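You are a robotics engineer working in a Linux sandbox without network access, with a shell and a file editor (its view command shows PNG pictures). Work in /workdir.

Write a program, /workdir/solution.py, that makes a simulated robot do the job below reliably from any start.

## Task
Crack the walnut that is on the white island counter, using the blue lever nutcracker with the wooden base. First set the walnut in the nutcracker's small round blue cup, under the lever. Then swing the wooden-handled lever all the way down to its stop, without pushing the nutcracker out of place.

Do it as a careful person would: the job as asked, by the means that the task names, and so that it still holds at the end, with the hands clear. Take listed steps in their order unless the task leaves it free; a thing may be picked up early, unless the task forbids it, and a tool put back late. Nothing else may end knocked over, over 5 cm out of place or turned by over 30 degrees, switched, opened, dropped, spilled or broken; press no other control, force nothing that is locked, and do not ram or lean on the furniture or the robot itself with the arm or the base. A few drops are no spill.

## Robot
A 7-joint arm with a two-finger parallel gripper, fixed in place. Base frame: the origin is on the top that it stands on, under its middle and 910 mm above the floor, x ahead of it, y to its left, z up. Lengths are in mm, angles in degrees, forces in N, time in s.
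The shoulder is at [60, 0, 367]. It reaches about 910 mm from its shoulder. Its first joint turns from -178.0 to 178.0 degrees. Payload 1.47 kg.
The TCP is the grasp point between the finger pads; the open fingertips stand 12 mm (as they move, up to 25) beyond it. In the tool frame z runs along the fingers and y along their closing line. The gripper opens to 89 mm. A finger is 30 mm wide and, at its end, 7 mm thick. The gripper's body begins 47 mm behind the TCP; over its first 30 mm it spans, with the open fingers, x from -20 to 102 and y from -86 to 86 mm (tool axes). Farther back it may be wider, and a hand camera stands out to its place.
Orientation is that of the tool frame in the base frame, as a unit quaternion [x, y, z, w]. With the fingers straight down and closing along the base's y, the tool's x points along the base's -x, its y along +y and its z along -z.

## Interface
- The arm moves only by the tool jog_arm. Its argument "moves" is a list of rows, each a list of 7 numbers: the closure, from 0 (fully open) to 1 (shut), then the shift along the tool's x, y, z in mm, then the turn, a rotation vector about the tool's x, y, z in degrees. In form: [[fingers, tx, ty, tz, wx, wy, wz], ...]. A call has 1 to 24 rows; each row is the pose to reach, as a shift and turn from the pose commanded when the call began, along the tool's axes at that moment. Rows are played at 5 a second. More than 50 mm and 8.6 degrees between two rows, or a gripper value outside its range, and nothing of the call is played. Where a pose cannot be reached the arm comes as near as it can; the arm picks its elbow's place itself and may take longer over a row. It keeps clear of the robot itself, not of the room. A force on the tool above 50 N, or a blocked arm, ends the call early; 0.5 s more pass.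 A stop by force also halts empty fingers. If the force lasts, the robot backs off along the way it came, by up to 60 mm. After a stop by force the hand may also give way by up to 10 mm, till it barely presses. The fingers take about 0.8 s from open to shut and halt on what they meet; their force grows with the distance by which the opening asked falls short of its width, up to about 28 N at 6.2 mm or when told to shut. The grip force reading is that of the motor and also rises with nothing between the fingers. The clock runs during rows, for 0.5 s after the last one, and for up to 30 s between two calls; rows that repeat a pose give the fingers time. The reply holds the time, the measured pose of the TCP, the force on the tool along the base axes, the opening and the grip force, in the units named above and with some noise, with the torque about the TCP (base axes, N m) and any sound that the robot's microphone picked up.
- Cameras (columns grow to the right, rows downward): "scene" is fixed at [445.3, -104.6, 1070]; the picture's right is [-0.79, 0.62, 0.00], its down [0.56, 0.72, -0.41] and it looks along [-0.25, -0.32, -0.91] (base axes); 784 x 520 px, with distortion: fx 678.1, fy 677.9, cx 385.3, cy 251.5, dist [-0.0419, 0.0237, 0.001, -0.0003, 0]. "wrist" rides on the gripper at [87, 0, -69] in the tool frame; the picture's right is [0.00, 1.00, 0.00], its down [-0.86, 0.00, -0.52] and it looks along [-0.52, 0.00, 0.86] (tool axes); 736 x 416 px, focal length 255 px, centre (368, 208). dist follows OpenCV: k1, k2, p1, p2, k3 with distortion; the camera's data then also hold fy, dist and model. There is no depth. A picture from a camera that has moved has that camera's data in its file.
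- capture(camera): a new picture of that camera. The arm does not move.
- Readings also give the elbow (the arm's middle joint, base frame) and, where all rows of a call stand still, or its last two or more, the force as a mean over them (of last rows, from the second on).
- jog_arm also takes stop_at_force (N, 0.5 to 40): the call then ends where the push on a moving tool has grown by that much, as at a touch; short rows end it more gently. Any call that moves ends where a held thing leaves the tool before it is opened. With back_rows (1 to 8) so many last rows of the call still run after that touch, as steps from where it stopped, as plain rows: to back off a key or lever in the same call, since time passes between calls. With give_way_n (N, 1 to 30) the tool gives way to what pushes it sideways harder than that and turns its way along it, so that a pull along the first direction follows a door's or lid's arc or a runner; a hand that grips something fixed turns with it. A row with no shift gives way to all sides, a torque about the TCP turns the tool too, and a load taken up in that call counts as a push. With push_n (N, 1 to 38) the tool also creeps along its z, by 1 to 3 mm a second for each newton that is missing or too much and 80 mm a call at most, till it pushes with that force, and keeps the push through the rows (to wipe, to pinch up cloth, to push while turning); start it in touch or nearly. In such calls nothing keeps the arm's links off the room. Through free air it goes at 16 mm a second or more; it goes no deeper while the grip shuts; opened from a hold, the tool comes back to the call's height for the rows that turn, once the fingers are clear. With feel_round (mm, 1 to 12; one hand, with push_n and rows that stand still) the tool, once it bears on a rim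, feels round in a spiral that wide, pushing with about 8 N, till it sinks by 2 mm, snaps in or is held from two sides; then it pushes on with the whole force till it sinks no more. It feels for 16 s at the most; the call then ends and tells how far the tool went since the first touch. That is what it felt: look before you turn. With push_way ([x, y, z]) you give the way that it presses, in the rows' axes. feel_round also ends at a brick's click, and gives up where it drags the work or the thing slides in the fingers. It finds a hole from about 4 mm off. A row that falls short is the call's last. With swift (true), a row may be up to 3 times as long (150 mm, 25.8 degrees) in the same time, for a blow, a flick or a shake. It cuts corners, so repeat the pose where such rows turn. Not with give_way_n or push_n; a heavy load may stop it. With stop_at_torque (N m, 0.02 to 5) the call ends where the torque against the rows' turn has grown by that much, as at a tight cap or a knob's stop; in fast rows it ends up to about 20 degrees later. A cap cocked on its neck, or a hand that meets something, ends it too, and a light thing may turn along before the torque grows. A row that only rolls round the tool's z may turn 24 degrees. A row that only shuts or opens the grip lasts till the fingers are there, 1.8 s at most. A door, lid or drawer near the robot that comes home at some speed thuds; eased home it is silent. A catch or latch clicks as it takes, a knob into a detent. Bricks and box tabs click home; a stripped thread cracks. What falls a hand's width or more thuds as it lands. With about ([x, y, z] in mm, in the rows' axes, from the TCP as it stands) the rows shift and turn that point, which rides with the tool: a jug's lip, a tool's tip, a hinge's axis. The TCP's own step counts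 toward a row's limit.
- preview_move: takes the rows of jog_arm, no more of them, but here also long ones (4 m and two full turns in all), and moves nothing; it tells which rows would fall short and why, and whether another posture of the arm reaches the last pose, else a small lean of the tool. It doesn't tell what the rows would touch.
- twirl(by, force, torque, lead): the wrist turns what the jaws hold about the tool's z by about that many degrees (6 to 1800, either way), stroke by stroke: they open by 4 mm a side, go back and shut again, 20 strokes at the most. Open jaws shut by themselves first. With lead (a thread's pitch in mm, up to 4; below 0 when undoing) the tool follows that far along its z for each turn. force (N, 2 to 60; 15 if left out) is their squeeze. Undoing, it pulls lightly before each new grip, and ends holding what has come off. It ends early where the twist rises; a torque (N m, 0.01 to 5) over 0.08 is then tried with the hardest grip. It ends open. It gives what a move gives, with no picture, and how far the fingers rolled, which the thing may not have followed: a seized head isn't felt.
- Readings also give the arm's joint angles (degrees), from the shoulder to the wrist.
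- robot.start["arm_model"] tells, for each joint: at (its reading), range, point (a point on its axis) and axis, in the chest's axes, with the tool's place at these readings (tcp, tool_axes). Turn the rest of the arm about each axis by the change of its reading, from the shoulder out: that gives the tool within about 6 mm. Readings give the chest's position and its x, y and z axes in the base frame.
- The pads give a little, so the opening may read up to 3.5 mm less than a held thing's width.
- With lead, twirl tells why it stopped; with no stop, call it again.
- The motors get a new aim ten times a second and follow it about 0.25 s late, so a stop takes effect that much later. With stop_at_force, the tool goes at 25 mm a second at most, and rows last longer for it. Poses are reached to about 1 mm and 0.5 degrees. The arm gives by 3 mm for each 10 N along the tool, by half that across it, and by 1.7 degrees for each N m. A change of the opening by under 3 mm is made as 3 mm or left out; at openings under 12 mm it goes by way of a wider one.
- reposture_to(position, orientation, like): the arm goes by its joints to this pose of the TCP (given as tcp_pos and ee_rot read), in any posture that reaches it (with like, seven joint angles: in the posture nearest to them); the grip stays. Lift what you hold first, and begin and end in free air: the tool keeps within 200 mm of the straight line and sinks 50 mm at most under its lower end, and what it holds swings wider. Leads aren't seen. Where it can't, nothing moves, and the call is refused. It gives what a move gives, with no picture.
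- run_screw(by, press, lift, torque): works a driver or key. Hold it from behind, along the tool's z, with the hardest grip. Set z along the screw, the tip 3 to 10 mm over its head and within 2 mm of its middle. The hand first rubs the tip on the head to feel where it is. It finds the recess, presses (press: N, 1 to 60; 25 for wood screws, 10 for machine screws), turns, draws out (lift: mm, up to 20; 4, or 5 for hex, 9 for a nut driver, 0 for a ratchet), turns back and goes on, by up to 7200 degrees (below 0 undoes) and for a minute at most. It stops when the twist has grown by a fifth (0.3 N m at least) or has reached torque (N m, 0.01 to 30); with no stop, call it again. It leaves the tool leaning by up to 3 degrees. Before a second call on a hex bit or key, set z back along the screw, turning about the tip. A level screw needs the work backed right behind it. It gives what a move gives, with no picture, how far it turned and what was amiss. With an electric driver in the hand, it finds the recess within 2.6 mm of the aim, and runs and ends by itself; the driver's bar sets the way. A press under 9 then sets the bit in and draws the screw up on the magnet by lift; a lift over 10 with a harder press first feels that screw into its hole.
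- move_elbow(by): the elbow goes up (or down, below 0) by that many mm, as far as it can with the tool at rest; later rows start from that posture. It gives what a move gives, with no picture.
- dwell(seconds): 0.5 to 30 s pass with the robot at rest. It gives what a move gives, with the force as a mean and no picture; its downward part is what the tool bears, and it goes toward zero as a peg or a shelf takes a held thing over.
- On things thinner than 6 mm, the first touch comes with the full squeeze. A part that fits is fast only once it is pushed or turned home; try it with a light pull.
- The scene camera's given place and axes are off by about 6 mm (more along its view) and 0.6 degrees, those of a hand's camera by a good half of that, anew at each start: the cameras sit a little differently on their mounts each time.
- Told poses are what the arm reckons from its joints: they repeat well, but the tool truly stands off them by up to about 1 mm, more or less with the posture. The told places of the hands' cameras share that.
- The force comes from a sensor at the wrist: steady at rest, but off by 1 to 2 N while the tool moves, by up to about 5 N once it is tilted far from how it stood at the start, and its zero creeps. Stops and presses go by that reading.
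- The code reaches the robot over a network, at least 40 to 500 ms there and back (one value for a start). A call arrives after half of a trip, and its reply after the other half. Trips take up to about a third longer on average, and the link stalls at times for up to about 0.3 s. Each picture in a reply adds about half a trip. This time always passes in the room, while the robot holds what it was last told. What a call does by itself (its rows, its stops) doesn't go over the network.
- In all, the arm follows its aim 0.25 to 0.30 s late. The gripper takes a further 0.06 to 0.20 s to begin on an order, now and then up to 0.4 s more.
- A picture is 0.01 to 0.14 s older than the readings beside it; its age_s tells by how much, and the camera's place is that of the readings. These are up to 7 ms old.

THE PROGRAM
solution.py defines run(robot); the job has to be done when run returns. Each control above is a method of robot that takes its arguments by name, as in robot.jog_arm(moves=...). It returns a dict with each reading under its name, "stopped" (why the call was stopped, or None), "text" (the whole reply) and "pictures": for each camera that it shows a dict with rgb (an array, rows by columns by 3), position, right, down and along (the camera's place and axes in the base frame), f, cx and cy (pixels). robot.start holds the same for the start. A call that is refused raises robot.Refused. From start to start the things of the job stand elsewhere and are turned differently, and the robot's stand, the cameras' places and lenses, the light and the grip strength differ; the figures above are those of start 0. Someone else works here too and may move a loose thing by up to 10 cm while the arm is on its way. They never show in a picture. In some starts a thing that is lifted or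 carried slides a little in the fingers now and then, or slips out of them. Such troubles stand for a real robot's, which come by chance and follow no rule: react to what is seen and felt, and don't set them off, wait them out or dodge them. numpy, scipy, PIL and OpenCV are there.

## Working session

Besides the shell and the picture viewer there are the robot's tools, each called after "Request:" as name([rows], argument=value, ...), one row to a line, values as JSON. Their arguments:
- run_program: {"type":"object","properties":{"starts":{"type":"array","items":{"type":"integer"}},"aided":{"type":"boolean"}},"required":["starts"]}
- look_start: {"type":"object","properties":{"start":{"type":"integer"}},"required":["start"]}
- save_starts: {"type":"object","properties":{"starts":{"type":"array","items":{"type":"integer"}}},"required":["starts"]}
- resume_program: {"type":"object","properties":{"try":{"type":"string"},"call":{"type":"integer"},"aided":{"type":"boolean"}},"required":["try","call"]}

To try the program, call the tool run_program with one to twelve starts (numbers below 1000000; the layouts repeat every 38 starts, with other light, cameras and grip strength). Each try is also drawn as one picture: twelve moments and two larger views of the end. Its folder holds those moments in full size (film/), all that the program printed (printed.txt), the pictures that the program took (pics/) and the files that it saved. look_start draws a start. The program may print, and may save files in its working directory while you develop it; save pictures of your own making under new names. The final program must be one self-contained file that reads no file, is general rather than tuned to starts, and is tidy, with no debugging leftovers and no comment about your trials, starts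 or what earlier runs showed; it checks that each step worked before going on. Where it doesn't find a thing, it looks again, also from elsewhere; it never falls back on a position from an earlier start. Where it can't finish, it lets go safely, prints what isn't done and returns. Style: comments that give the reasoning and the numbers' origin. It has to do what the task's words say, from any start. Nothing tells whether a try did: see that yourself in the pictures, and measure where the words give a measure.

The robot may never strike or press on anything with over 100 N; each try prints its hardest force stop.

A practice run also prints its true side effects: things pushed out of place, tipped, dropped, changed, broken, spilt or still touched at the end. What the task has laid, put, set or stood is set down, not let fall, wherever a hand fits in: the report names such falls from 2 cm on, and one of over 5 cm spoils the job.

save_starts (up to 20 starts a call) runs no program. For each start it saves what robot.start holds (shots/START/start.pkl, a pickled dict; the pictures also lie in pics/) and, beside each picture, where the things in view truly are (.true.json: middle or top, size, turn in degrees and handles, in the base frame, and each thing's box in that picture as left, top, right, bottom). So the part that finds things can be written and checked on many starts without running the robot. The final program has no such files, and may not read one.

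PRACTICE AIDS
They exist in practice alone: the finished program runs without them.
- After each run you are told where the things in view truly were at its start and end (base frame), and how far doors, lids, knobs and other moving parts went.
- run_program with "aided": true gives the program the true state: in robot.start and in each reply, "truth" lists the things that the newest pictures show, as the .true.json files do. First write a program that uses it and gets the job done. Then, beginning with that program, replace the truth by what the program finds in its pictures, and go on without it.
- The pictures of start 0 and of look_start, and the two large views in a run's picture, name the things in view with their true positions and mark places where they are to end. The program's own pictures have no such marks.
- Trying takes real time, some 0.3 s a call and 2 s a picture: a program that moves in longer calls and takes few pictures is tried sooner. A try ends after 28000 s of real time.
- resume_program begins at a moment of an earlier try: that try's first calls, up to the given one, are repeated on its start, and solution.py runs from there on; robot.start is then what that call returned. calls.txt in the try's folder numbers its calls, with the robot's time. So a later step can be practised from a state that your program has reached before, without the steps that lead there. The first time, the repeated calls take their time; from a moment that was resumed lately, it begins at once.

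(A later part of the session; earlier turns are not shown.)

```bash
cd /workdir && wc -l cand.py solution.py final.py && cp cand.py solution.py && cp cand.py final.py && awk 'length>120' cand.py | wc -l && cat cand.py | sed -n 1,420p
```

```text
  1247 cand.py
  1302 solution.py
  1230 final.py
  3779 total
0
"""Crack the walnut with the lever nutcracker.

1. Survey the counter with the wrist camera: fit the nutcracker's outline, find the
   walnut and map whatever else stands there.
2. Take the walnut with leaning fingers, carry it low over the counter and set it
   down in the cup.
3. Push the handle along its arc with the shut fingertips until the lever is on its
   stop, let it spring up under the fingers and withdraw.

Every step is checked, by a picture, by the fingers' opening or by force and height.
A step that has failed is taken up again from a new look.
"""

import functools
import itertools

import cv2
import numpy as np
from scipy import ndimage
from scipy.optimize import least_squares
from scipy.spatial.transform import Rotation

UP = np.array([0.0, 0.0, 1.0])

# ---------------------------------------------------------------------------
# Sizes (mm, degrees, N)
# ---------------------------------------------------------------------------

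# The robot, from its data sheet; its stand measured in pictures.
SHOULDER = np.array([60.0, 0.0, 367.0])
UPPER_ARM, FOREARM = 298.0, 351.0
WRIST_BACK = 247.0              # TCP to the last bending joint, along the tool
WRIST_OFFSET = 76.0             # ... and across it, on the shoulder's side
WRIST_RADIUS = 40.0             # of the wrist's housings and the forearm
FULL_OPENING = 88.8
CAMERA = np.array([87.0, 0.0, -69.0])               # in the tool frame
STAND_PLATE = ((-136, -131, 68), (136, 230, 101))   # overhangs a round foot
STAND_FOOT_RADIUS = 116.0

# The walnut is 38 x 33 x 30 and rests on its flattest side.
NUT_HALF_HEIGHT = 15.0
NUT_RADIUS = 17.0

# The nutcracker, measured in side and top views.  Its frame has the origin on
# the counter under the cup, x along the board away from the hinge, z up.
BOARD = ((-73.3, -54.2, 0), (209, 54.2, 24))
CUP_RADIUS, CUP_FLOOR, CUP_RIM = 29.0, 32.0, 38.5
HINGE = np.array([-48.0, 0.0, 82.0])
LEVER_REST, LEVER_STOP = 50.0, -5.0     # slope of the lever: sprung up / on its stop
HANDLE_FROM, HANDLE_TO, HANDLE_RADIUS = 157.0, 264.0, 12.0

# Where the walnut's middle sits in the hand (tool frame): 8 mm inside the pads'
# tip and lower edge, so that the leaning fingers clear the counter and the rim.
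GRIP = np.array([-7.0, 0.0, 15.5])
PICK_OPENING = 52.0             # 7 mm to spare on each side of the walnut's length

# Where it lies too tight for that, it is first drawn into the open by a pinch: nearer
# the tips, and with only 3 mm to spare.
PINCH = np.array([-9.0, 0.0, 20.0])
PINCH_OPENING = 44.0


class Unfinished(Exception):
    """The job cannot be carried on; the message says what is not done."""


# ---------------------------------------------------------------------------
# Poses.  A pose is the array [x, y, z of the TCP, heading, lean, roll].  Headings
# are not wrapped, so a path between two poses also says which way the hand turns.
# ---------------------------------------------------------------------------

def direction(azimuth):
    a = np.radians(azimuth)
    return np.array([np.cos(a), np.sin(a), 0.0])


def azimuth_of(v):
    return np.degrees(np.arctan2(v[1], v[0]))


def wrap(angle):
    return (angle + 180.0) % 360.0 - 180.0


def turn(rotvec):
    return Rotation.from_rotvec(rotvec, degrees=True).as_matrix()


def attitude(heading, lean=0.0, roll=0.0):
    """Tool axes with the camera towards `heading`.  A positive lean swings the
    fingers towards the heading too, which brings the camera on top."""
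    ahead, t = direction(heading), np.radians(lean)
    x = ahead * np.cos(t) + UP * np.sin(t)
    z = ahead * np.sin(t) - UP * np.cos(t)
    return np.column_stack([x, np.cross(z, x), z]) @ turn([0, 0, roll])


def axes_of(pose):
    return attitude(*pose[3:])


def holding(point, heading, lean, roll=0.0, grip=GRIP):
    """The pose that puts the hand's point `grip` at `point`."""
    return np.array([*(point - attitude(heading, lean, roll) @ grip), heading, lean, roll])


def shifted(pose, by):
    return pose + np.concatenate([by, np.zeros(3)])


def backed_off(pose, by):
    return shifted(pose, -by * axes_of(pose)[:, 2])


def bearing(point):
    """The azimuth of a point about the arm's first joint."""
    return azimuth_of(point[:3] - SHOULDER)


def around_robot(azimuth, radius, height, turned=0.0, lean=0.0):
    """A pose whose camera faces away from the robot, or `turned` from there."""
    return np.array([*(SHOULDER * [1, 1, 0] + radius * direction(azimuth) + height * UP),
                     azimuth + turned, lean, 0.0])


def sample_path(poses, step, angle):
    """Poses along a path, at most `step` mm and `angle` degrees apart."""
    path = []
    for a, b in zip(poses, poses[1:]):
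        heading, lean, roll = np.abs(b - a)[3:]
        n = np.ceil(max(np.linalg.norm((b - a)[:3]) / step, np.hypot(heading + roll, lean) / angle, 1))
        path += [a + (b - a) * t for t in np.arange(1, n + 1) / n]
    return path


# ---------------------------------------------------------------------------
# Shapes, for keeping the hand clear of things
# ---------------------------------------------------------------------------

def circle(middle, radius, count=24):
    a = np.linspace(0, 2 * np.pi, count, endpoint=False)
    return np.asarray(middle, float) + radius * np.column_stack([np.cos(a), np.sin(a), 0 * a])


def corners(low, high):
    return np.array(list(itertools.product(*zip(low, high))), float)


def to_box(points, low, high):
    d = np.maximum(np.array(low) - points, points - np.array(high))
    return np.linalg.norm(np.maximum(d, 0), axis=-1) + np.minimum(d.max(-1), 0)


def to_cylinder(points, a, b, radius):
    length = np.linalg.norm(b - a)
    axis = (b - a) / length
    t = (points - a) @ axis
    radial = np.linalg.norm(points - a - t[..., None] * axis, axis=-1) - radius
    axial = np.abs(t - length / 2) - length / 2
    return (np.hypot(np.maximum(radial, 0), np.maximum(axial, 0))
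            + np.minimum(np.maximum(radial, axial), 0))


def bar_points(a, b, half_a, half_b=None, step=8.0):
    """Surface points of a bar from a to b whose section is a rectangle in x, y."""
    a, b, half_a = np.array(a, float), np.array(b, float), np.array(half_a, float)
    half_b = half_a if half_b is None else np.array(half_b, float)
    points = []
    for t in np.linspace(0, 1, int(np.linalg.norm(b - a) / step) + 2):
        hx, hy = half_a + t * (half_b - half_a)
        x, y = np.meshgrid(np.linspace(-hx, hx, int(2 * hx / step) + 2),
                           np.linspace(-hy, hy, int(2 * hy / step) + 2))
        keep = (np.abs(x) == hx) | (np.abs(y) == hy) | (t == 0)
        points.append(np.column_stack([x[keep], y[keep], 0 * x[keep]]) + a + t * (b - a))
    return np.vstack(points)


def fingertip(opening):
    """How far the tips stand beyond the TCP: they ride on 55 mm links, 12 mm when open."""
    return np.sqrt(55.0 ** 2 - (opening / 2 - 8.7) ** 2) - 30.0


def hand_parts(opening):
    """Surface points of the hand's parts in the tool frame, from its outline in pictures."""
    tip, half = fingertip(opening), opening / 2
    elbow_y = np.interp(opening, [0, 36, 89], [46, 62, 81])
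    elbow_z = np.interp(opening, [0, 36, 89], [-38, -46, -70])
    parts = [bar_points((0, 0, -47), (0, 0, -155), (22, 52), (38, 46), 12),      # body
             bar_points((0, 0, -155), (0, 0, -200), (38, 38), step=12),          # flange
             bar_points((-45, 0, -85), (-45, 0, -125), (13, 17)),                # box on the back
             bar_points((80, 0, -92), (35, 0, -122), (5, 5)),                    # camera stalk
             bar_points((98, 0, -67), (99, 0, -94), (4, 14), (12, 14)),          # camera
             bar_points((86, 0, -73), (86, 0, -98), (12, 14))]
    for s in (1, -1):
        parts += [bar_points((0, s * (half + 3.5), tip), (0, s * (half + 3.5), tip - 41), (15, 3.5)),
                  bar_points((0, s * (half + 10.5), tip - 10), (0, s * (half + 10.5), tip - 41), (9, 3.5)),
                  bar_points((0, s * (half + 11), tip - 41), (0, s * 22, -50), (15, 6)),
                  bar_points((0, s * (half + 12), tip - 44), (0, s * elbow_y, elbow_z), (10, 6), (7, 6)),
                  bar_points((0, s * elbow_y, elbow_z), (0, s * 45, -85), (7, 6))]
    return parts


def hand_points(opening):
    return np.vstack(hand_parts(opening))


def elbow_over(wrist):
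    """The highest place of the elbow for this place of the wrist."""
    span = np.linalg.norm(SHOULDER - wrist)
    bend = np.arccos(np.clip((FOREARM ** 2 + span ** 2 - UPPER_ARM ** 2) / (2 * FOREARM * span), -1, 1))
    toward = (SHOULDER - wrist) / span
    outward = direction(bearing(wrist))
    above = outward * toward[2] - UP * (toward @ outward)
    return wrist + FOREARM * (toward * np.cos(bend) + above * np.sin(bend))


def square_to(v, axis):
    """The direction of the part of v that is square to the axis."""
    v = v - axis * (v @ axis)
    return v / max(np.linalg.norm(v), 1e-6)


def forearm_from(joint):
    """The forearm's direction from the wrist.  It is cranked: its tube passes 13 degrees outside the elbow."""
    toward = (elbow_over(joint) - joint) / FOREARM
    return toward * np.cos(np.radians(13)) + square_to(joint - SHOULDER, toward) * np.sin(np.radians(13))


def wrist_joint(pose):
    """The last bending joint with the elbow on top: it is set off from the tool's axis towards the forearm."""
    z = axes_of(pose)[:, 2]
    end = pose[:3] - z * WRIST_BACK
    roughly = end + 40 * (UP - direction(bearing(end)))
    return end + WRIST_OFFSET * square_to(forearm_from(roughly), z)


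def wrist_balls(pose, joint, forearm):
    """Middles of balls that cover the wrist and the forearm's near half.  The last bending
    joint's housing stands out to one side, on a bracket from the forearm."""
    z = axes_of(pose)[:, 2]
    end = pose[:3] - z * WRIST_BACK
    aside = np.cross(joint - end, z) / WRIST_OFFSET
    return np.array([end + 32 * z, end, joint, joint + 48 * aside, joint + 40 * aside + 65 * forearm,
                     joint + 70 * forearm, joint + 140 * forearm])


class Nutcracker:
    """Where the nutcracker stands: its cup's x, y and the board's azimuth."""

    def __init__(self, x, y, yaw):
        self.place = np.array([x, y, yaw], float)
        self.origin, self.yaw = np.array([x, y, 0.0]), yaw
        self.axes = turn([0, 0, yaw])
        self.facing = bearing(self.origin) + wrap(yaw + 180 - bearing(self.origin))     # the heading into the cup

    def to_base(self, local):
        return np.asarray(local, float) @ self.axes.T + self.origin

    def to_local(self, points):
        return (points - self.origin) @ self.axes

    @staticmethod
    def on_lever(along, above=0.0, slope=LEVER_REST):
        """A point of the lever, in the nutcracker's frame."""
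        c, s = np.cos(np.radians(slope)), np.sin(np.radians(slope))
        return HINGE + np.array([along * c - above * s, 0.0, along * s + above * c])

    def outlines(self):
        """Corners of convex shapes that cover it."""
        lever = [self.on_lever(along, above) + [0, side, 0]
                 for along, above, side in corners((0, -13, -13), (HANDLE_TO, 13, 13))]
        post_and_ram = corners((-70, -30, 24), (0, 30, 130))
        return [self.to_base(part) for part in (corners(*BOARD), post_and_ram, lever)]

    def distance(self, points):
        """From the nutcracker with its lever up.  Heights over board and cup count
        fourfold: they are known far better than where the nutcracker stands."""
        q, lever, side = self.to_local(points), self.on_lever, np.array([0.0, 27.0, 0.0])
        tall = np.array([1.0, 1.0, 4.0])
        return np.min([to_box(q * tall, BOARD[0] * tall, BOARD[1] * tall),
                       to_cylinder(q * tall, 0 * UP, CUP_RIM * tall * UP, CUP_RADIUS),
                       to_box(q, (-64, -16, 24), (-33, 16, 82)),                 # post
                       to_box(q, (-53, -45, 24), (-28, 45, 40)),                 # ribs and bolts
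                       to_cylinder(q, HINGE - side, HINGE + side, 19),           # hinge
                       to_cylinder(q, lever(48), lever(48, -20), 16),            # ram
                       to_cylinder(q, HINGE, lever(HANDLE_FROM), 8),
                       to_cylinder(q, lever(HANDLE_FROM), lever(HANDLE_TO), HANDLE_RADIUS)], axis=0)


def stand_outlines():
    """Corners of the convex parts of the robot's stand and column."""
    axis = SHOULDER * [1, 1, 0]
    return [corners(*STAND_PLATE), np.vstack([circle(z * UP, STAND_FOOT_RADIUS) for z in (0, 70)]),
            np.vstack([circle(axis + z * UP, 64) for z in (100, 300)])]


def to_robot(points):
    """Distance from the robot's stand, base flange and column."""
    axis = SHOULDER * [1, 1, 0]
    return np.min([to_box(points, *STAND_PLATE),
                   to_cylinder(points, 0 * UP, 70 * UP, STAND_FOOT_RADIUS),
                   to_cylinder(points, axis + 100 * UP, axis + 115 * UP, 64),
                   to_cylinder(points, axis + 100 * UP, SHOULDER + 60 * UP, 52)], axis=0)


def stand_hides(nut, pose):
    """Whether the stand's overhang covers a good part of the walnut from the wrist camera at this pose."""
    return to_robot(np.linspace(pose[:3] + axes_of(pose) @ CAMERA, nut, 40)).min() < NUT_RADIUS / 2


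# ---------------------------------------------------------------------------
# The arm
# ---------------------------------------------------------------------------

class Kinematics:
    """The arm follows a path with the least motion of its joints, so where its elbow ends up
    depends on the whole way.  This plays a way through beforehand."""

    def __init__(self, start):
        model, chest, axes = start["arm_model"], np.array(start["chest position"]), np.array(start["chest axes"])
        self.at = np.array(model["at"])
        self.low, self.high = (np.array(model["range"]) + [4, -4]).T       # joints ease off before their ends
        self.points, self.tcp = chest + np.array(model["point"]) @ axes, chest + np.array(model["tcp"]) @ axes
        self.axes, self.tool = np.array(model["axis"]) @ axes, (np.array(model["tool_axes"]) @ axes).T

    def forward(self, joints):
        """TCP, tool axes, and a point on each joint's axis with that axis."""
        rotation, shift, points, axes = np.eye(3), np.zeros(3), [], []
        for point, axis, turned in zip(self.points, self.axes, turn(self.axes * (joints - self.at)[:, None])):
            points.append(rotation @ point + shift)
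            axes.append(rotation @ axis)
            rotation, shift = rotation @ turned, points[-1] - rotation @ turned @ point
        return rotation @ self.tcp + shift, rotation @ self.tool, np.array(points), np.array(axes)

    def play(self, joints, poses, room):
        """The joint angles after this way.  None if it is out of reach, if the elbow sinks more than
        80 mm under its highest place and so swings out over the counter, or if the wrist comes
        within 10 mm of a thing and nearer than it starts."""
        joints, balls = np.array(joints, float), []
        for pose in sample_path(poses, 20, 4):
            for _ in range(6):
                tcp, tool, points, axes = self.forward(joints)
                error = np.concatenate([(pose[:3] - tcp) / 1000,        # metres and radians
                                        Rotation.from_matrix(axes_of(pose) @ tool.T).as_rotvec()])
                if np.abs(error).max() < 0.001:
                    break
                jacobian = np.vstack([np.cross(axes, tcp - points).T / 1000, axes.T])
                step = np.degrees(np.linalg.pinv(jacobian) @ error)
                free = ~((joints <= self.low) & (step < 0) | (joints >= self.high) & (step > 0))
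                step = np.degrees(np.linalg.pinv(jacobian * free) @ error)
                joints = np.clip(joints + step * min(1, 15 / np.abs(step).max()), self.low, self.high)
            else:
                return None
            if points[3, 2] < elbow_over(points[5])[2] - 80:
                return None
            balls.append(wrist_balls(pose, points[5], -axes[4]))
        gaps = room.wrist_gaps(balls)
        return joints if gaps.min() >= min(10, gaps[0] - 2) else None


class Arm:
    """Moves the tool along paths given in the base frame."""

    MAX_ROWS = 24

    def __init__(self, robot):
        self.robot, self.reply = robot, robot.start
        self.opening = FULL_OPENING
        self.frame = self.measured()        # position and axes that the next rows count from
        position, axes = self.frame
        turned = wrap(azimuth_of(axes[:, 0]) - bearing(position))
        self.pose = np.array([*position, bearing(position) + turned, 0, 0])

    def measured(self):
        return np.array(self.reply["tcp_pos"], float), Rotation.from_quat(self.reply["ee_rot"]).as_matrix()

    def lag(self):
        """How far the TCP stands off its aim; this carries over to nearby poses."""
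        return self.measured()[0] - self.frame[0]

    def width(self):
        return self.reply["gripper_width"]

    def joints(self):
        return self.reply["joint angles"]

    def rows(self, poses):
        position, axes = self.frame
        closure = float(np.clip(1 - self.opening / FULL_OPENING, 0, 1))
        return [[closure, *(axes.T @ (pose[:3] - position)).tolist(),
                 *Rotation.from_matrix(axes.T @ axes_of(pose)).as_rotvec(degrees=True).tolist()] for pose in poses]

    def can_follow(self, poses):
        """Whether joints and self-collision allow this path from where the arm is."""
        path = sample_path([self.pose, *poses], 40, 12)
        keep = np.unique(np.linspace(len(path) - 1, 0, self.MAX_ROWS).round().astype(int))
        try:
            answer = self.robot.preview_move(moves=self.rows([path[i] for i in keep]))
        except self.robot.Refused:
            return False
        return "fall short" not in answer["text"]

    def follow(self, poses, step=35.0, angle=7.0, loaded=False, **options):
        """Go through the poses, in rows of `step` mm and `angle` degrees (50 and 8.6 are allowed).
        False if the move was stopped or fell short.  `loaded` says that the tool pushes on
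        something and so lags its aim."""
        path = sample_path([self.pose, *poses], step, angle)
        for i in range(0, len(path), self.MAX_ROWS):
            part = path[i:i + self.MAX_ROWS]
            self.reply = self.robot.jog_arm(moves=self.rows(part), **options)
            position, axes = self.measured()

            def apart(pose):        # a degree weighs as 2 mm; free moves end within 2 mm and 0.5 degrees
                return (np.linalg.norm(pose[:3] - position)
                        + 2 * np.degrees(Rotation.from_matrix(axes.T @ axes_of(pose)).magnitude()))

            if self.reply["stopped"] or (apart(part[-1]) > 10 and not loaded):
                self.pose = np.array([*position, *min([self.pose, *part], key=apart)[3:]])
                self.frame = position, axes
                return False
```

```bash
cd /workdir && sed -n 420,850p cand.py
```

```text
                return False
            self.pose, self.frame = part[-1], (part[-1][:3], axes_of(part[-1]))
        return True

    def swing(self, pose):
        """Go to a high pose on an arc round the robot."""
        a, b = (np.array([bearing(p), np.linalg.norm((p[:3] - SHOULDER)[:2]), p[2], p[3] - bearing(p), p[4]])
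                for p in (self.pose, pose))
        steps = 1 + int(abs(b - a)[0] / 20)
        arc = [around_robot(*between) for between in np.linspace(a, b, steps + 1)[1:]]
        return self.follow(arc, step=45, angle=8)

    def set_opening(self, opening):
        self.opening = opening
        self.reply = self.robot.jog_arm(moves=self.rows([self.pose] * 4))       # the fingers take 0.8 s

    def reposture(self, pose):
        """Go to a high, fairly upright pose by the joints.  Unlike rows, this keeps the elbow on top
        and leaves the turning to the last joint."""
        like = [bearing(pose), -15, 0, 110, 0, 70, bearing(pose) - pose[3]]
        try:
            self.reply = self.robot.reposture_to(position=pose[:3].tolist(), like=like,
                                                 orientation=Rotation.from_matrix(axes_of(pose)).as_quat().tolist())
        except self.robot.Refused:
            return False
        self.frame = self.measured() if self.reply["stopped"] else (pose[:3], axes_of(pose))
        self.pose = np.array([*self.frame[0], *pose[3:]])
        return not self.reply["stopped"]


# ---------------------------------------------------------------------------
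# Pictures
#
# Colours are judged by "warmth", log(red / blue) less that of the white counter,
# which cancels the light's strength and cast.  The nutcracker's blue has -0.4, its
# board +0.25, its handle and the walnut +0.5.
# ---------------------------------------------------------------------------

EDGE_MARKS = 48     # sought round each outline


def ramp(value, zero, one):
    return np.clip((value - zero) / (one - zero), 0, 1)


class View:
    """One picture with its camera.  `hand` is (TCP, tool axes, opening) for the wrist camera."""

    def __init__(self, picture, hand=None):
        self.picture, self.hand = picture, hand
        self.mount(np.zeros(6))
        colour = np.log(np.asarray(picture["rgb"], np.float32) + 8)     # 8 keeps the dark parts' grain small
        grey = colour.mean(2)
        colour -= np.median(colour[grey >= np.percentile(grey, 70)], axis=0)
        self.light = colour.mean(2)
        self.warmth = cv2.GaussianBlur(colour[..., 0] - colour[..., 2], (0, 0), 0.7)
        self.redness = cv2.GaussianBlur(colour @ np.float32([1, -2, 1]), (0, 0), 1.5)   # under 0 for yellow-browns
        self.hidden = np.zeros(grey.shape, np.uint8)
        if hand:
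            for part in hand_parts(hand[2]):
                if part[:, 0].max() < 70:                           # not the camera itself
                    self.paint(self.hidden, part @ hand[1].T + hand[0])
            self.hidden = cv2.dilate(self.hidden, np.ones((15, 15), np.uint8))
            self.hidden[int(0.9 * len(grey)):] = 1                  # the gripper's body

    def ring(self, middles, radius, count=12):
        """Circles of this radius (mm) that face the camera: how balls there would be outlined."""
        sight = middles - self.position
        across = np.cross(sight, self.axes[1])
        frame = np.stack([across, np.cross(sight, across)], axis=-2)
        frame /= np.linalg.norm(frame, axis=-1, keepdims=True)
        return middles[..., None, :] + circle(0 * UP, radius, count)[:, :2] @ frame

    def mount(self, error):
        """Shift (mm) and turn (degrees) the camera from its told place, along its own axes."""
        told = np.array([self.picture[name] for name in ("right", "down", "along")], float)
        self.position = np.array(self.picture["position"], float) + error[:3] @ told
        self.axes = turn(error[3:]).T @ told

    def project(self, points):
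        p, q = self.picture, (points - self.position) @ self.axes.T
        x, y = np.moveaxis(q[..., :2] / np.maximum(q[..., 2:], 1), -1, 0)
        if p.get("dist") is not None:
            k1, k2, p1, p2, k3 = p["dist"]
            r = np.minimum(x * x + y * y, 1)
            gain = 1 + r * (k1 + r * (k2 + r * k3))
            x, y = (x * gain + 2 * p1 * x * y + p2 * (r + 2 * x * x),
                    y * gain + p1 * (r + 2 * y * y) + 2 * p2 * x * y)
        pixels = np.stack([p["cx"] + p["f"] * x, p["cy"] + p.get("fy", p["f"]) * y], axis=-1)
        return pixels - 0.5     # an array's index names a pixel's middle

    def ground(self):
        """Where each pixel's ray meets the counter's plane (far off, if it rises)."""
        p, (rows, columns) = self.picture, np.indices(self.light.shape)
        x, y = (columns - p["cx"]) / p["f"], (rows - p["cy"]) / p["f"]
        rays = np.stack([x, y, np.ones(x.shape)], axis=-1) @ self.axes
        return self.position + rays * self.position[2] / np.maximum(-rays[..., 2:], 1e-3)

    def paint(self, mask, points):
        """Fill the outline of a convex thing in a mask."""
        points = points[(points - self.position) @ self.axes[2] > 15]
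        if len(points):
            cv2.fillConvexPoly(mask, cv2.convexHull(self.project(points).astype(np.int32)), 1)

    def pixel_size(self, point):
        """In mm, at this point."""
        return (point - self.position) @ self.axes[2] / self.picture["f"]

    def read(self, image, pixels):
        """The image at these pixels; NaN where they are outside or behind the hand."""
        where = np.moveaxis(pixels, -1, 0)[::-1]
        return ndimage.map_coordinates(np.where(self.hidden, np.nan, image), where, order=1, cval=np.nan)

    def at(self, image, points):
        return self.read(image, self.project(points))

    def hull(self, points):
        """The outline of a convex thing in the picture: corners, sides and their outward normals."""
        pixels = self.project(points)
        corners = pixels[cv2.convexHull(pixels.astype(np.float32), returnPoints=False)[:, 0]]
        sides = np.roll(corners, -1, axis=0) - corners
        return corners, sides, sides[:, ::-1] * [1, -1] / np.linalg.norm(sides, axis=1, keepdims=True)

    def edge_marks(self, points, sign, reach):
        """Pixels on the edge of a convex thing that is warmer (sign 1) or colder (-1) than
        what is behind it, sought within `reach` mm of where it is expected."""
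        if ((points - self.position) @ self.axes[2]).min() < 30:
            return np.zeros((0, 2))
        span = max(3.0, reach / self.pixel_size(points.mean(0)))
        corners, sides, normals = self.hull(points)
        lengths = np.linalg.norm(sides, axis=1)
        walk = np.linspace(0, lengths.sum(), EDGE_MARKS, endpoint=False)
        k = np.searchsorted(lengths.cumsum(), walk)
        spots = corners[k] + sides[k] * (1 - (lengths.cumsum()[k] - walk) / lengths[k])[:, None]
        steps = np.arange(-span - 1.5, span + 1.6, 0.25)
        profile = sign * self.read(self.warmth, spots[:, None] + steps[:, None] * normals[k, None])
        drop = np.nan_to_num(profile[:, :-12] - profile[:, 12:], nan=np.inf)        # over 3 pixels
        best = drop.argmax(1)
        good = (0.08 < drop.max(1)) & (drop.max(1) < np.inf) & (0 < best) & (best < drop.shape[1] - 1)
        return (spots + steps[best + 6, None] * normals[k])[good]

    def misfit(self, points, marks):
        """How far (pixels) the marks lie outside the outline of these points."""
        if not len(marks):
            return np.zeros(0)
        corners, _, normals = self.hull(points)
        return (marks @ normals.T - (corners * normals).sum(1)).max(1)


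def mean_seen(values, axis, least=1):
    """Mean of the values that are not NaN; NaN where there are fewer than `least`."""
    count = np.isfinite(values).sum(axis)
    return np.where(count >= least, np.nansum(values, axis) / np.maximum(count, 1), np.nan)


def counter_grid(step, reach=850.0):
    """Points of the counter's plane within the arm's reach."""
    x, y = np.meshgrid(*[np.arange(-reach, reach, step)] * 2, indexing="ij")
    return np.stack([x + SHOULDER[0], y, 0 * x], axis=-1)


# ---------------------------------------------------------------------------
# Finding the nutcracker
# ---------------------------------------------------------------------------

def spot_nutcracker(views):
    """Try every blue spot as the cup, with the board every way round; None if nothing fits."""
    blue = [ramp(view.warmth, -0.05, -0.2) for view in views]
    wood = [ramp(view.warmth, 0.08, 0.16) * ramp(view.light, -1.2, -0.8) for view in views]
    plain = [ramp(np.abs(view.warmth), 0.16, 0.08) for view in views]

    def share(images, points):
        seen = np.array([view.at(image, points) for view, image in zip(views, images)])
        return mean_seen(mean_seen(seen, 0), -1, points.shape[-2] // 3)

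    cups = counter_grid(6).reshape(-1, 3)
    cups = cups[share(blue, cups[:, None] + CUP_FLOOR * UP) > 0.6]
    cup, around = circle(CUP_RIM * UP, 15, 6), circle(BOARD[1][2] * UP, 46, 12)
    fit = np.nan_to_num(share(blue, cups[:, None] + cup) * np.minimum(share(wood, cups[:, None] + around), 0.6))
    options = [Nutcracker(x, y, yaw) for x, y, _ in cups[np.argsort(-fit)[:60]] for yaw in range(0, 360, 4)]
    if not options:
        return None
    lever = Nutcracker.on_lever
    parts = [(blue, cup), (blue, [lever(d) for d in range(0, 140, 20)]),
             (wood, [(u, v, 24) for u in range(50, 205, 30) for v in (-44, 0, 44)]),
             (wood, [lever(d) for d in range(175, 260, 20)]),
             (plain, [(u, v, 8) for u in range(50, 205, 50) for v in (-72, 72)] + [(230, -30, 8), (230, 30, 8)])]
    shares = np.array([share(images, np.array([o.to_base(part) for o in options])) for images, part in parts])
    scores = np.nan_to_num(shares, nan=0.6).prod(0)         # a part out of view counts as a middling match
    return options[scores.argmax()] if scores.max() > 0.3 else None


def fit_nutcracker(views, guess, mount=None):
    """Fit the outlines of board, cup and handle.  The camera's error on its mount is the same
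    in all pictures, so it is fitted too, unless given.  Returns the nutcracker (None if the
    outlines do not match) and that error."""
    ring = circle(0 * UP, 1)[:, [2, 0, 1]] @ turn([0, LEVER_REST, 0])
    parts = [(1, corners(np.add(BOARD[0], 2 * UP), BOARD[1])),      # rounded underneath
             (-1, np.vstack([circle(BOARD[1][2] * UP, CUP_RADIUS - 2, 48), circle(CUP_RIM * UP, CUP_RADIUS, 48)])),
             (1, np.vstack([HANDLE_RADIUS * ring + Nutcracker.on_lever(d) for d in (HANDLE_FROM, HANDLE_TO)]))]
    start = state = np.concatenate([guess.place, np.zeros(6) if mount is None else mount])
    # The mount's spread is the data sheet's; a third of it is taken because neighbouring marks err alike.
    mount_spread = np.array([2, 2.5, 4.5, 0.25, 0.25, 0.25]) * (1 if mount is None else 0.01)
    spread = np.concatenate([(100, 100, 10), mount_spread]) / 3

    def pairs(state):
        cracker = Nutcracker(*state[:3])
        for view in views:
            view.mount(state[3:])
            for sign, part in parts:
                yield view, sign, cracker.to_base(part)

    def misfits(state):
        return np.concatenate([view.misfit(part, m) for (view, _, part), m in zip(pairs(state), marks)])

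    for reach in (14, 8, 4, 4):
        marks = [view.edge_marks(part, sign, reach) for view, sign, part in pairs(state)]
        state = least_squares(lambda s: np.concatenate([misfits(s), (s - start) / spread]), state,
                              loss="soft_l1", f_scale=0.7).x
    close = np.abs(misfits(state)) < 1.5
    matches = close.sum() >= max(EDGE_MARKS / 2 * len(views), len(close) / 2)
    return (Nutcracker(*state[:3]) if matches else None), state[3:]


def cup_is_filled(view, cracker):
    """Whether a good part of the cup's middle shows brown instead of blue; the ram may hide half."""
    spots = cracker.to_base(np.vstack([circle(CUP_RIM * UP, r, 8) for r in (5, 11)]))
    return (view.at(view.warmth, spots) > 0.1).mean() > 0.25


# ---------------------------------------------------------------------------
# Finding the walnut
# ---------------------------------------------------------------------------

def walnut_likeness(view, middles):
    """For each place, the share of directions in which a brown disc of the walnut's size ends.
    Orange things are warmer than it (over 0.85), the floor's wood is redder."""
    likeness = np.zeros(len(middles))
    brown = (view.at(view.warmth, middles) > 0.2) & (view.at(view.redness, middles) < 0.05)
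    inside, outside = (view.at(view.warmth, view.ring(middles[brown], r)) for r in (10, 23))
    ground = np.where(np.isclose(middles[brown, 2:], BOARD[1][2] + NUT_HALF_HEIGHT), 0.25, 0.0)
    ends = ramp(inside, 0.15, 0.25) * ramp(inside - outside, 0.04, 0.14) * ramp(outside - ground, 0.3, 0.15)
    likeness[brown] = np.nan_to_num(mean_seen(ends, -1, 9) * ramp(mean_seen(inside, -1), 1.0, 0.85))
    return likeness


def fit_walnut(views, guess):
    """Fit a ball's outline at the guess's height.  Returns its middle and, for each
    picture, the share of the outline along which an edge lies within 2.5 mm."""
    def middle(state):
        return np.array([*state[:2], guess[2]])

    def outline(view, state):
        return view.ring(middle(state), state[2], 24)

    def misfits(state):
        return [view.misfit(outline(view, state), m) * view.pixel_size(guess) for view, m in zip(views, marks)]

    start = state = np.array([*guess[:2], NUT_RADIUS])
    for reach in (8, 6):
        marks = [view.edge_marks(outline(view, state), 1, reach) for view in views]
        state = least_squares(lambda s: np.concatenate([*misfits(s), 0.3 * (s - start)]), state, loss="soft_l1",
                              bounds=([-np.inf, -np.inf, NUT_RADIUS - 2.5], [np.inf, np.inf, NUT_RADIUS + 2.5])).x
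    return middle(state), np.array([(np.abs(m) < 2.5).sum() / EDGE_MARKS for m in misfits(state)])


def spot_walnut(views, places, least=0.4):
    """The walnut's middle, sought at these places, or None.  Of several pictures two must show
    it.  In full view it matches to 0.85 or more, other round brown things to 0.6."""
    likeness = np.array([walnut_likeness(view, places) for view in views])
    needed = min(2, len(views))
    scores = np.sort(likeness, axis=0)[-needed]
    scores = np.where(scores > 0.6, scores + 0.1 * likeness.sum(0), 0)
    found = []
    while scores.any() and len(found) < 6:
        k = scores.argmax()
        middle, roundness = fit_walnut([v for v, like in zip(views, likeness[:, k]) if like > 0.6], places[k])
        found.append((np.sort(roundness)[-needed] * np.sort(likeness[:, k])[-needed], middle))
        scores[np.linalg.norm(places - places[k], axis=1) < 25] = 0
    quality, middle = max(found, key=lambda entry: entry[0], default=(0, None))
    return middle if quality > least else None


def resting_places(cracker):
    """Where the walnut's middle can be: over the counter, the board or the cup's floor."""
    places = counter_grid(4, 750).reshape(-1, 3)
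    local = cracker.to_local(places)
    places[to_box(local + UP, *BOARD) < 0, 2] = BOARD[1][2]
    places[np.linalg.norm(local, axis=1) < CUP_RADIUS, 2] = CUP_FLOOR
    by_the_post = (local[:, 0] < -CUP_RADIUS / 2) & (to_box(local + UP, *BOARD) < NUT_RADIUS)
    return places[~by_the_post] + NUT_HALF_HEIGHT * UP


# ---------------------------------------------------------------------------
# Mapping the other things on the counter
# ---------------------------------------------------------------------------

CELL = 6.0          # of the map; a drinking glass's rim shows about this wide


def bare_counter(view):
    """Pixels of wide, pale, colourless areas without edges.  The marble's veins and the
    grain change the light by under 1.8 % a pixel; outlines of glass and china by more."""
    slope = ndimage.gaussian_gradient_magnitude(view.light, 1.2)
    bare = (slope < 0.018) & (np.abs(ndimage.gaussian_filter(view.warmth, 1.5)) < 0.13) & (view.light > -0.6)
    labels, _ = ndimage.label(ndimage.binary_erosion(bare, border_value=1))
    return (labels > 0) & (np.bincount(labels.ravel())[labels] > 2000)      # a glass's mouth is smaller


def counter_top(views, bare, grid):
    """Which points of the grid are on the island: the hull of those that mostly look bare."""
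    share = mean_seen(np.array([view.at(mask.astype(float), grid) for view, mask in zip(views, bare)]), 0, 2)
    labels, _ = ndimage.label(share > 0.7)
    cells = np.argwhere(labels == np.bincount(labels[labels > 0], minlength=1).argmax())
    hull = cv2.convexHull(cells[:, ::-1].astype(np.int32))
    return cv2.fillConvexPoly(np.zeros(labels.shape, np.uint8), hull, 1) > 0


class Clutter:
    """The space over the counter, carved by the pictures: a cell is free if any of them shows
    bare counter through it, and taken if three or more show an unknown thing there."""

    LEVELS = 50     # 300 mm; the hand travels higher than that where it has not looked

    def __init__(self, views, cracker, nut):
        bare, grid = [bare_counter(view) for view in views], counter_grid(CELL)
        self.corner, top = grid[0, 0], counter_top(views, bare, grid)
        self.to_edge = CELL * ndimage.distance_transform_edt(top)

        # Shadows have edges too: the stand's reaches 25 mm out, the walnut's 15 mm.
        lit = ((to_box(grid + STAND_PLATE[0][2] * UP, *STAND_PLATE) > 25)
               & (np.linalg.norm(grid - nut * [1, 1, 0], axis=-1) > NUT_RADIUS + 15))
        cells = np.argwhere((top & lit)[..., None] & (np.arange(self.LEVELS) >= 2))
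        votes = np.zeros(len(cells))
        for view, mask in zip(views, bare):
            known = np.zeros(mask.shape, np.uint8)
            for part in [*cracker.outlines(), *stand_outlines(), view.ring(nut, NUT_RADIUS)]:
                view.paint(known, part)
            behind = np.moveaxis((view.ground() - self.corner)[..., :2] / CELL, -1, 0)
            unknown = ndimage.map_coordinates(top, behind, order=0) & ~ndimage.binary_dilation(known, iterations=5)
            evidence = np.where(view.hidden, 0, np.where(mask, -len(views), unknown))
            votes += ndimage.map_coordinates(evidence, view.project(self.corner + CELL * cells).T[::-1], order=0)
            cells, votes = cells[votes >= 0], votes[votes >= 0]
        taken = np.zeros((*top.shape, self.LEVELS), bool)
        taken[tuple(cells[votes >= 3].T)] = True

        # A glass shows only its rim, up to 120 mm high, so what is that low counts as solid down
        # to the counter.  Specks, and lumps that float higher, are chance overlaps of other things.
        rim = int(120 / CELL)
        labels, _ = ndimage.label(taken, np.ones((3, 3, 3)))
        sizes = np.bincount(labels.ravel())
        taken &= ((sizes >= 40) & np.isin(np.arange(len(sizes)), labels[..., :rim]))[labels]
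        taken[..., rim::-1] = np.logical_or.accumulate(taken[..., rim::-1], axis=-1)
        self.field = np.full(taken.shape, 1000.0)
        if taken.any():     # outlines are blurred, so things end half a cell inside the taken space
            depth = ndimage.distance_transform_cdt(taken) - taken
            self.field = CELL * (ndimage.distance_transform_edt(~taken) - depth + 0.5)

        # More than 15 degrees beside the outermost picture, a tall thing is seen against the room
        # instead of the counter and goes unmapped.  The arm keeps out of there at any height.
        looked, spokes = [bearing(view.position) for view in views], np.moveaxis(grid - SHOULDER, -1, 0)
        beside = (azimuth_of(spokes) < min(looked) - 15) | (azimuth_of(spokes) > max(looked) + 15)
        off_the_stand = np.hypot(*spokes[:2]) > 200
        self.to_unmapped = CELL * ndimage.distance_transform_edt(~(top & beside & off_the_stand))

    def distance(self, points):
        cells = ((points - self.corner) / CELL).T
        mapped = ndimage.map_coordinates(self.field, cells, order=1, mode="nearest")
        unmapped = ndimage.map_coordinates(self.to_unmapped, cells[:2], order=1, mode="nearest")
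        return np.minimum(np.maximum(mapped, points[:, 2] - CELL * self.LEVELS), unmapped)

    def inland(self, pose):
        """How far inside the counter's edge a walnut is that is held at this pose; 0 beyond it."""
        cell = (pose[:3] + axes_of(pose) @ GRIP - self.corner) / CELL
        return ndimage.map_coordinates(self.to_edge, cell[:2, None], order=1)[0]


# ---------------------------------------------------------------------------
# Planning
#
# The cup lies under the raised lever, so the hand has to come in leaning far over
# with its camera on top.  That takes the last joint close to one of its two ends.
# `side` (+1 or -1) says which: the hand turns that way from the arm's own heading
# to pick the walnut, and keeps to that side from then on.
# ---------------------------------------------------------------------------

AMPLE = 20.0        # a gap that covers the errors of the cameras and of the shapes above
LEAN = 55.0         # of a grasp; near the placing lean, so the walnut arrives lying flat
INLAND = 45.0       # from the counter's edge: room for a walnut that slips to roll over once


class Room:
    """Everything that the hand has to keep clear of."""

    def __init__(self, cracker, clutter):
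        self.cracker, self.clutter = cracker, clutter

    def wrist_gaps(self, wrists):
        """The least gap that each of these sets of the wrist's balls leaves."""
        balls = np.vstack(wrists)
        gaps = [to_robot(balls), self.cracker.distance(balls), self.clutter.distance(balls), balls[:, 2]]
        return np.min(gaps, axis=0).reshape(len(wrists), -1).min(1) - WRIST_RADIUS

    def gaps(self, poses, hand):
        """The least gap that hand and wrist leave at each of the poses.  The counter's height is
        known exactly, so 4 mm above it are as good as 20 beside a thing.  Things other than the
        nutcracker are only roughly known and count as half as far from the hand.  The wrist
        needs 15 mm more, as it swings with the elbow."""
        points = np.vstack([hand @ axes_of(pose).T + pose[:3] for pose in poses])
        gaps = [to_robot(points), self.cracker.distance(points), self.clutter.distance(points) / 2, 5 * points[:, 2]]
        wrists = [wrist_balls(pose, joint, forearm_from(joint)) for pose, joint in zip(poses, map(wrist_joint, poses))]
        return np.minimum(np.min(gaps, axis=0).reshape(len(poses), -1).min(1), self.wrist_gaps(wrists) - 15)

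    def lifted(self, grasp):
        """The grasp raised by some 30 mm, enough to pass over the board, and drawn back into the open
        unless that leads towards the counter's edge."""
        drawn = shifted(backed_off(grasp, 45), 5 * UP)
        safe = self.clutter.inland(drawn) > min(INLAND, self.clutter.inland(grasp))
        return drawn if safe else shifted(grasp, 30 * UP)


def grasps(room, nut, opening):
    """Poses that can take the walnut, best first: room round the hand counts most, then a lean
    near LEAN, no roll, and a heading across the arm, where its wrist has the most play.  Last come
    pinches in which the fingertips, and only they, may brush a thing, by one cell of the map at most."""
    hand, ranked = hand_points(opening), []
    behind_tips = hand[hand[:, 2] < fingertip(opening) - 12]
    grip, least, leans, rolls = GRIP, 2, (LEAN, 60, 65, 45, 35, 20, 10, 0), [0]
    if opening == PINCH_OPENING:
        grip, least, leans, rolls = PINCH, 0, (*leans, 70), range(-30, 31, 15)
    for lean, roll, side, turned in itertools.product(leans, rolls, (1, -1), range(50, 245, 5)):
```

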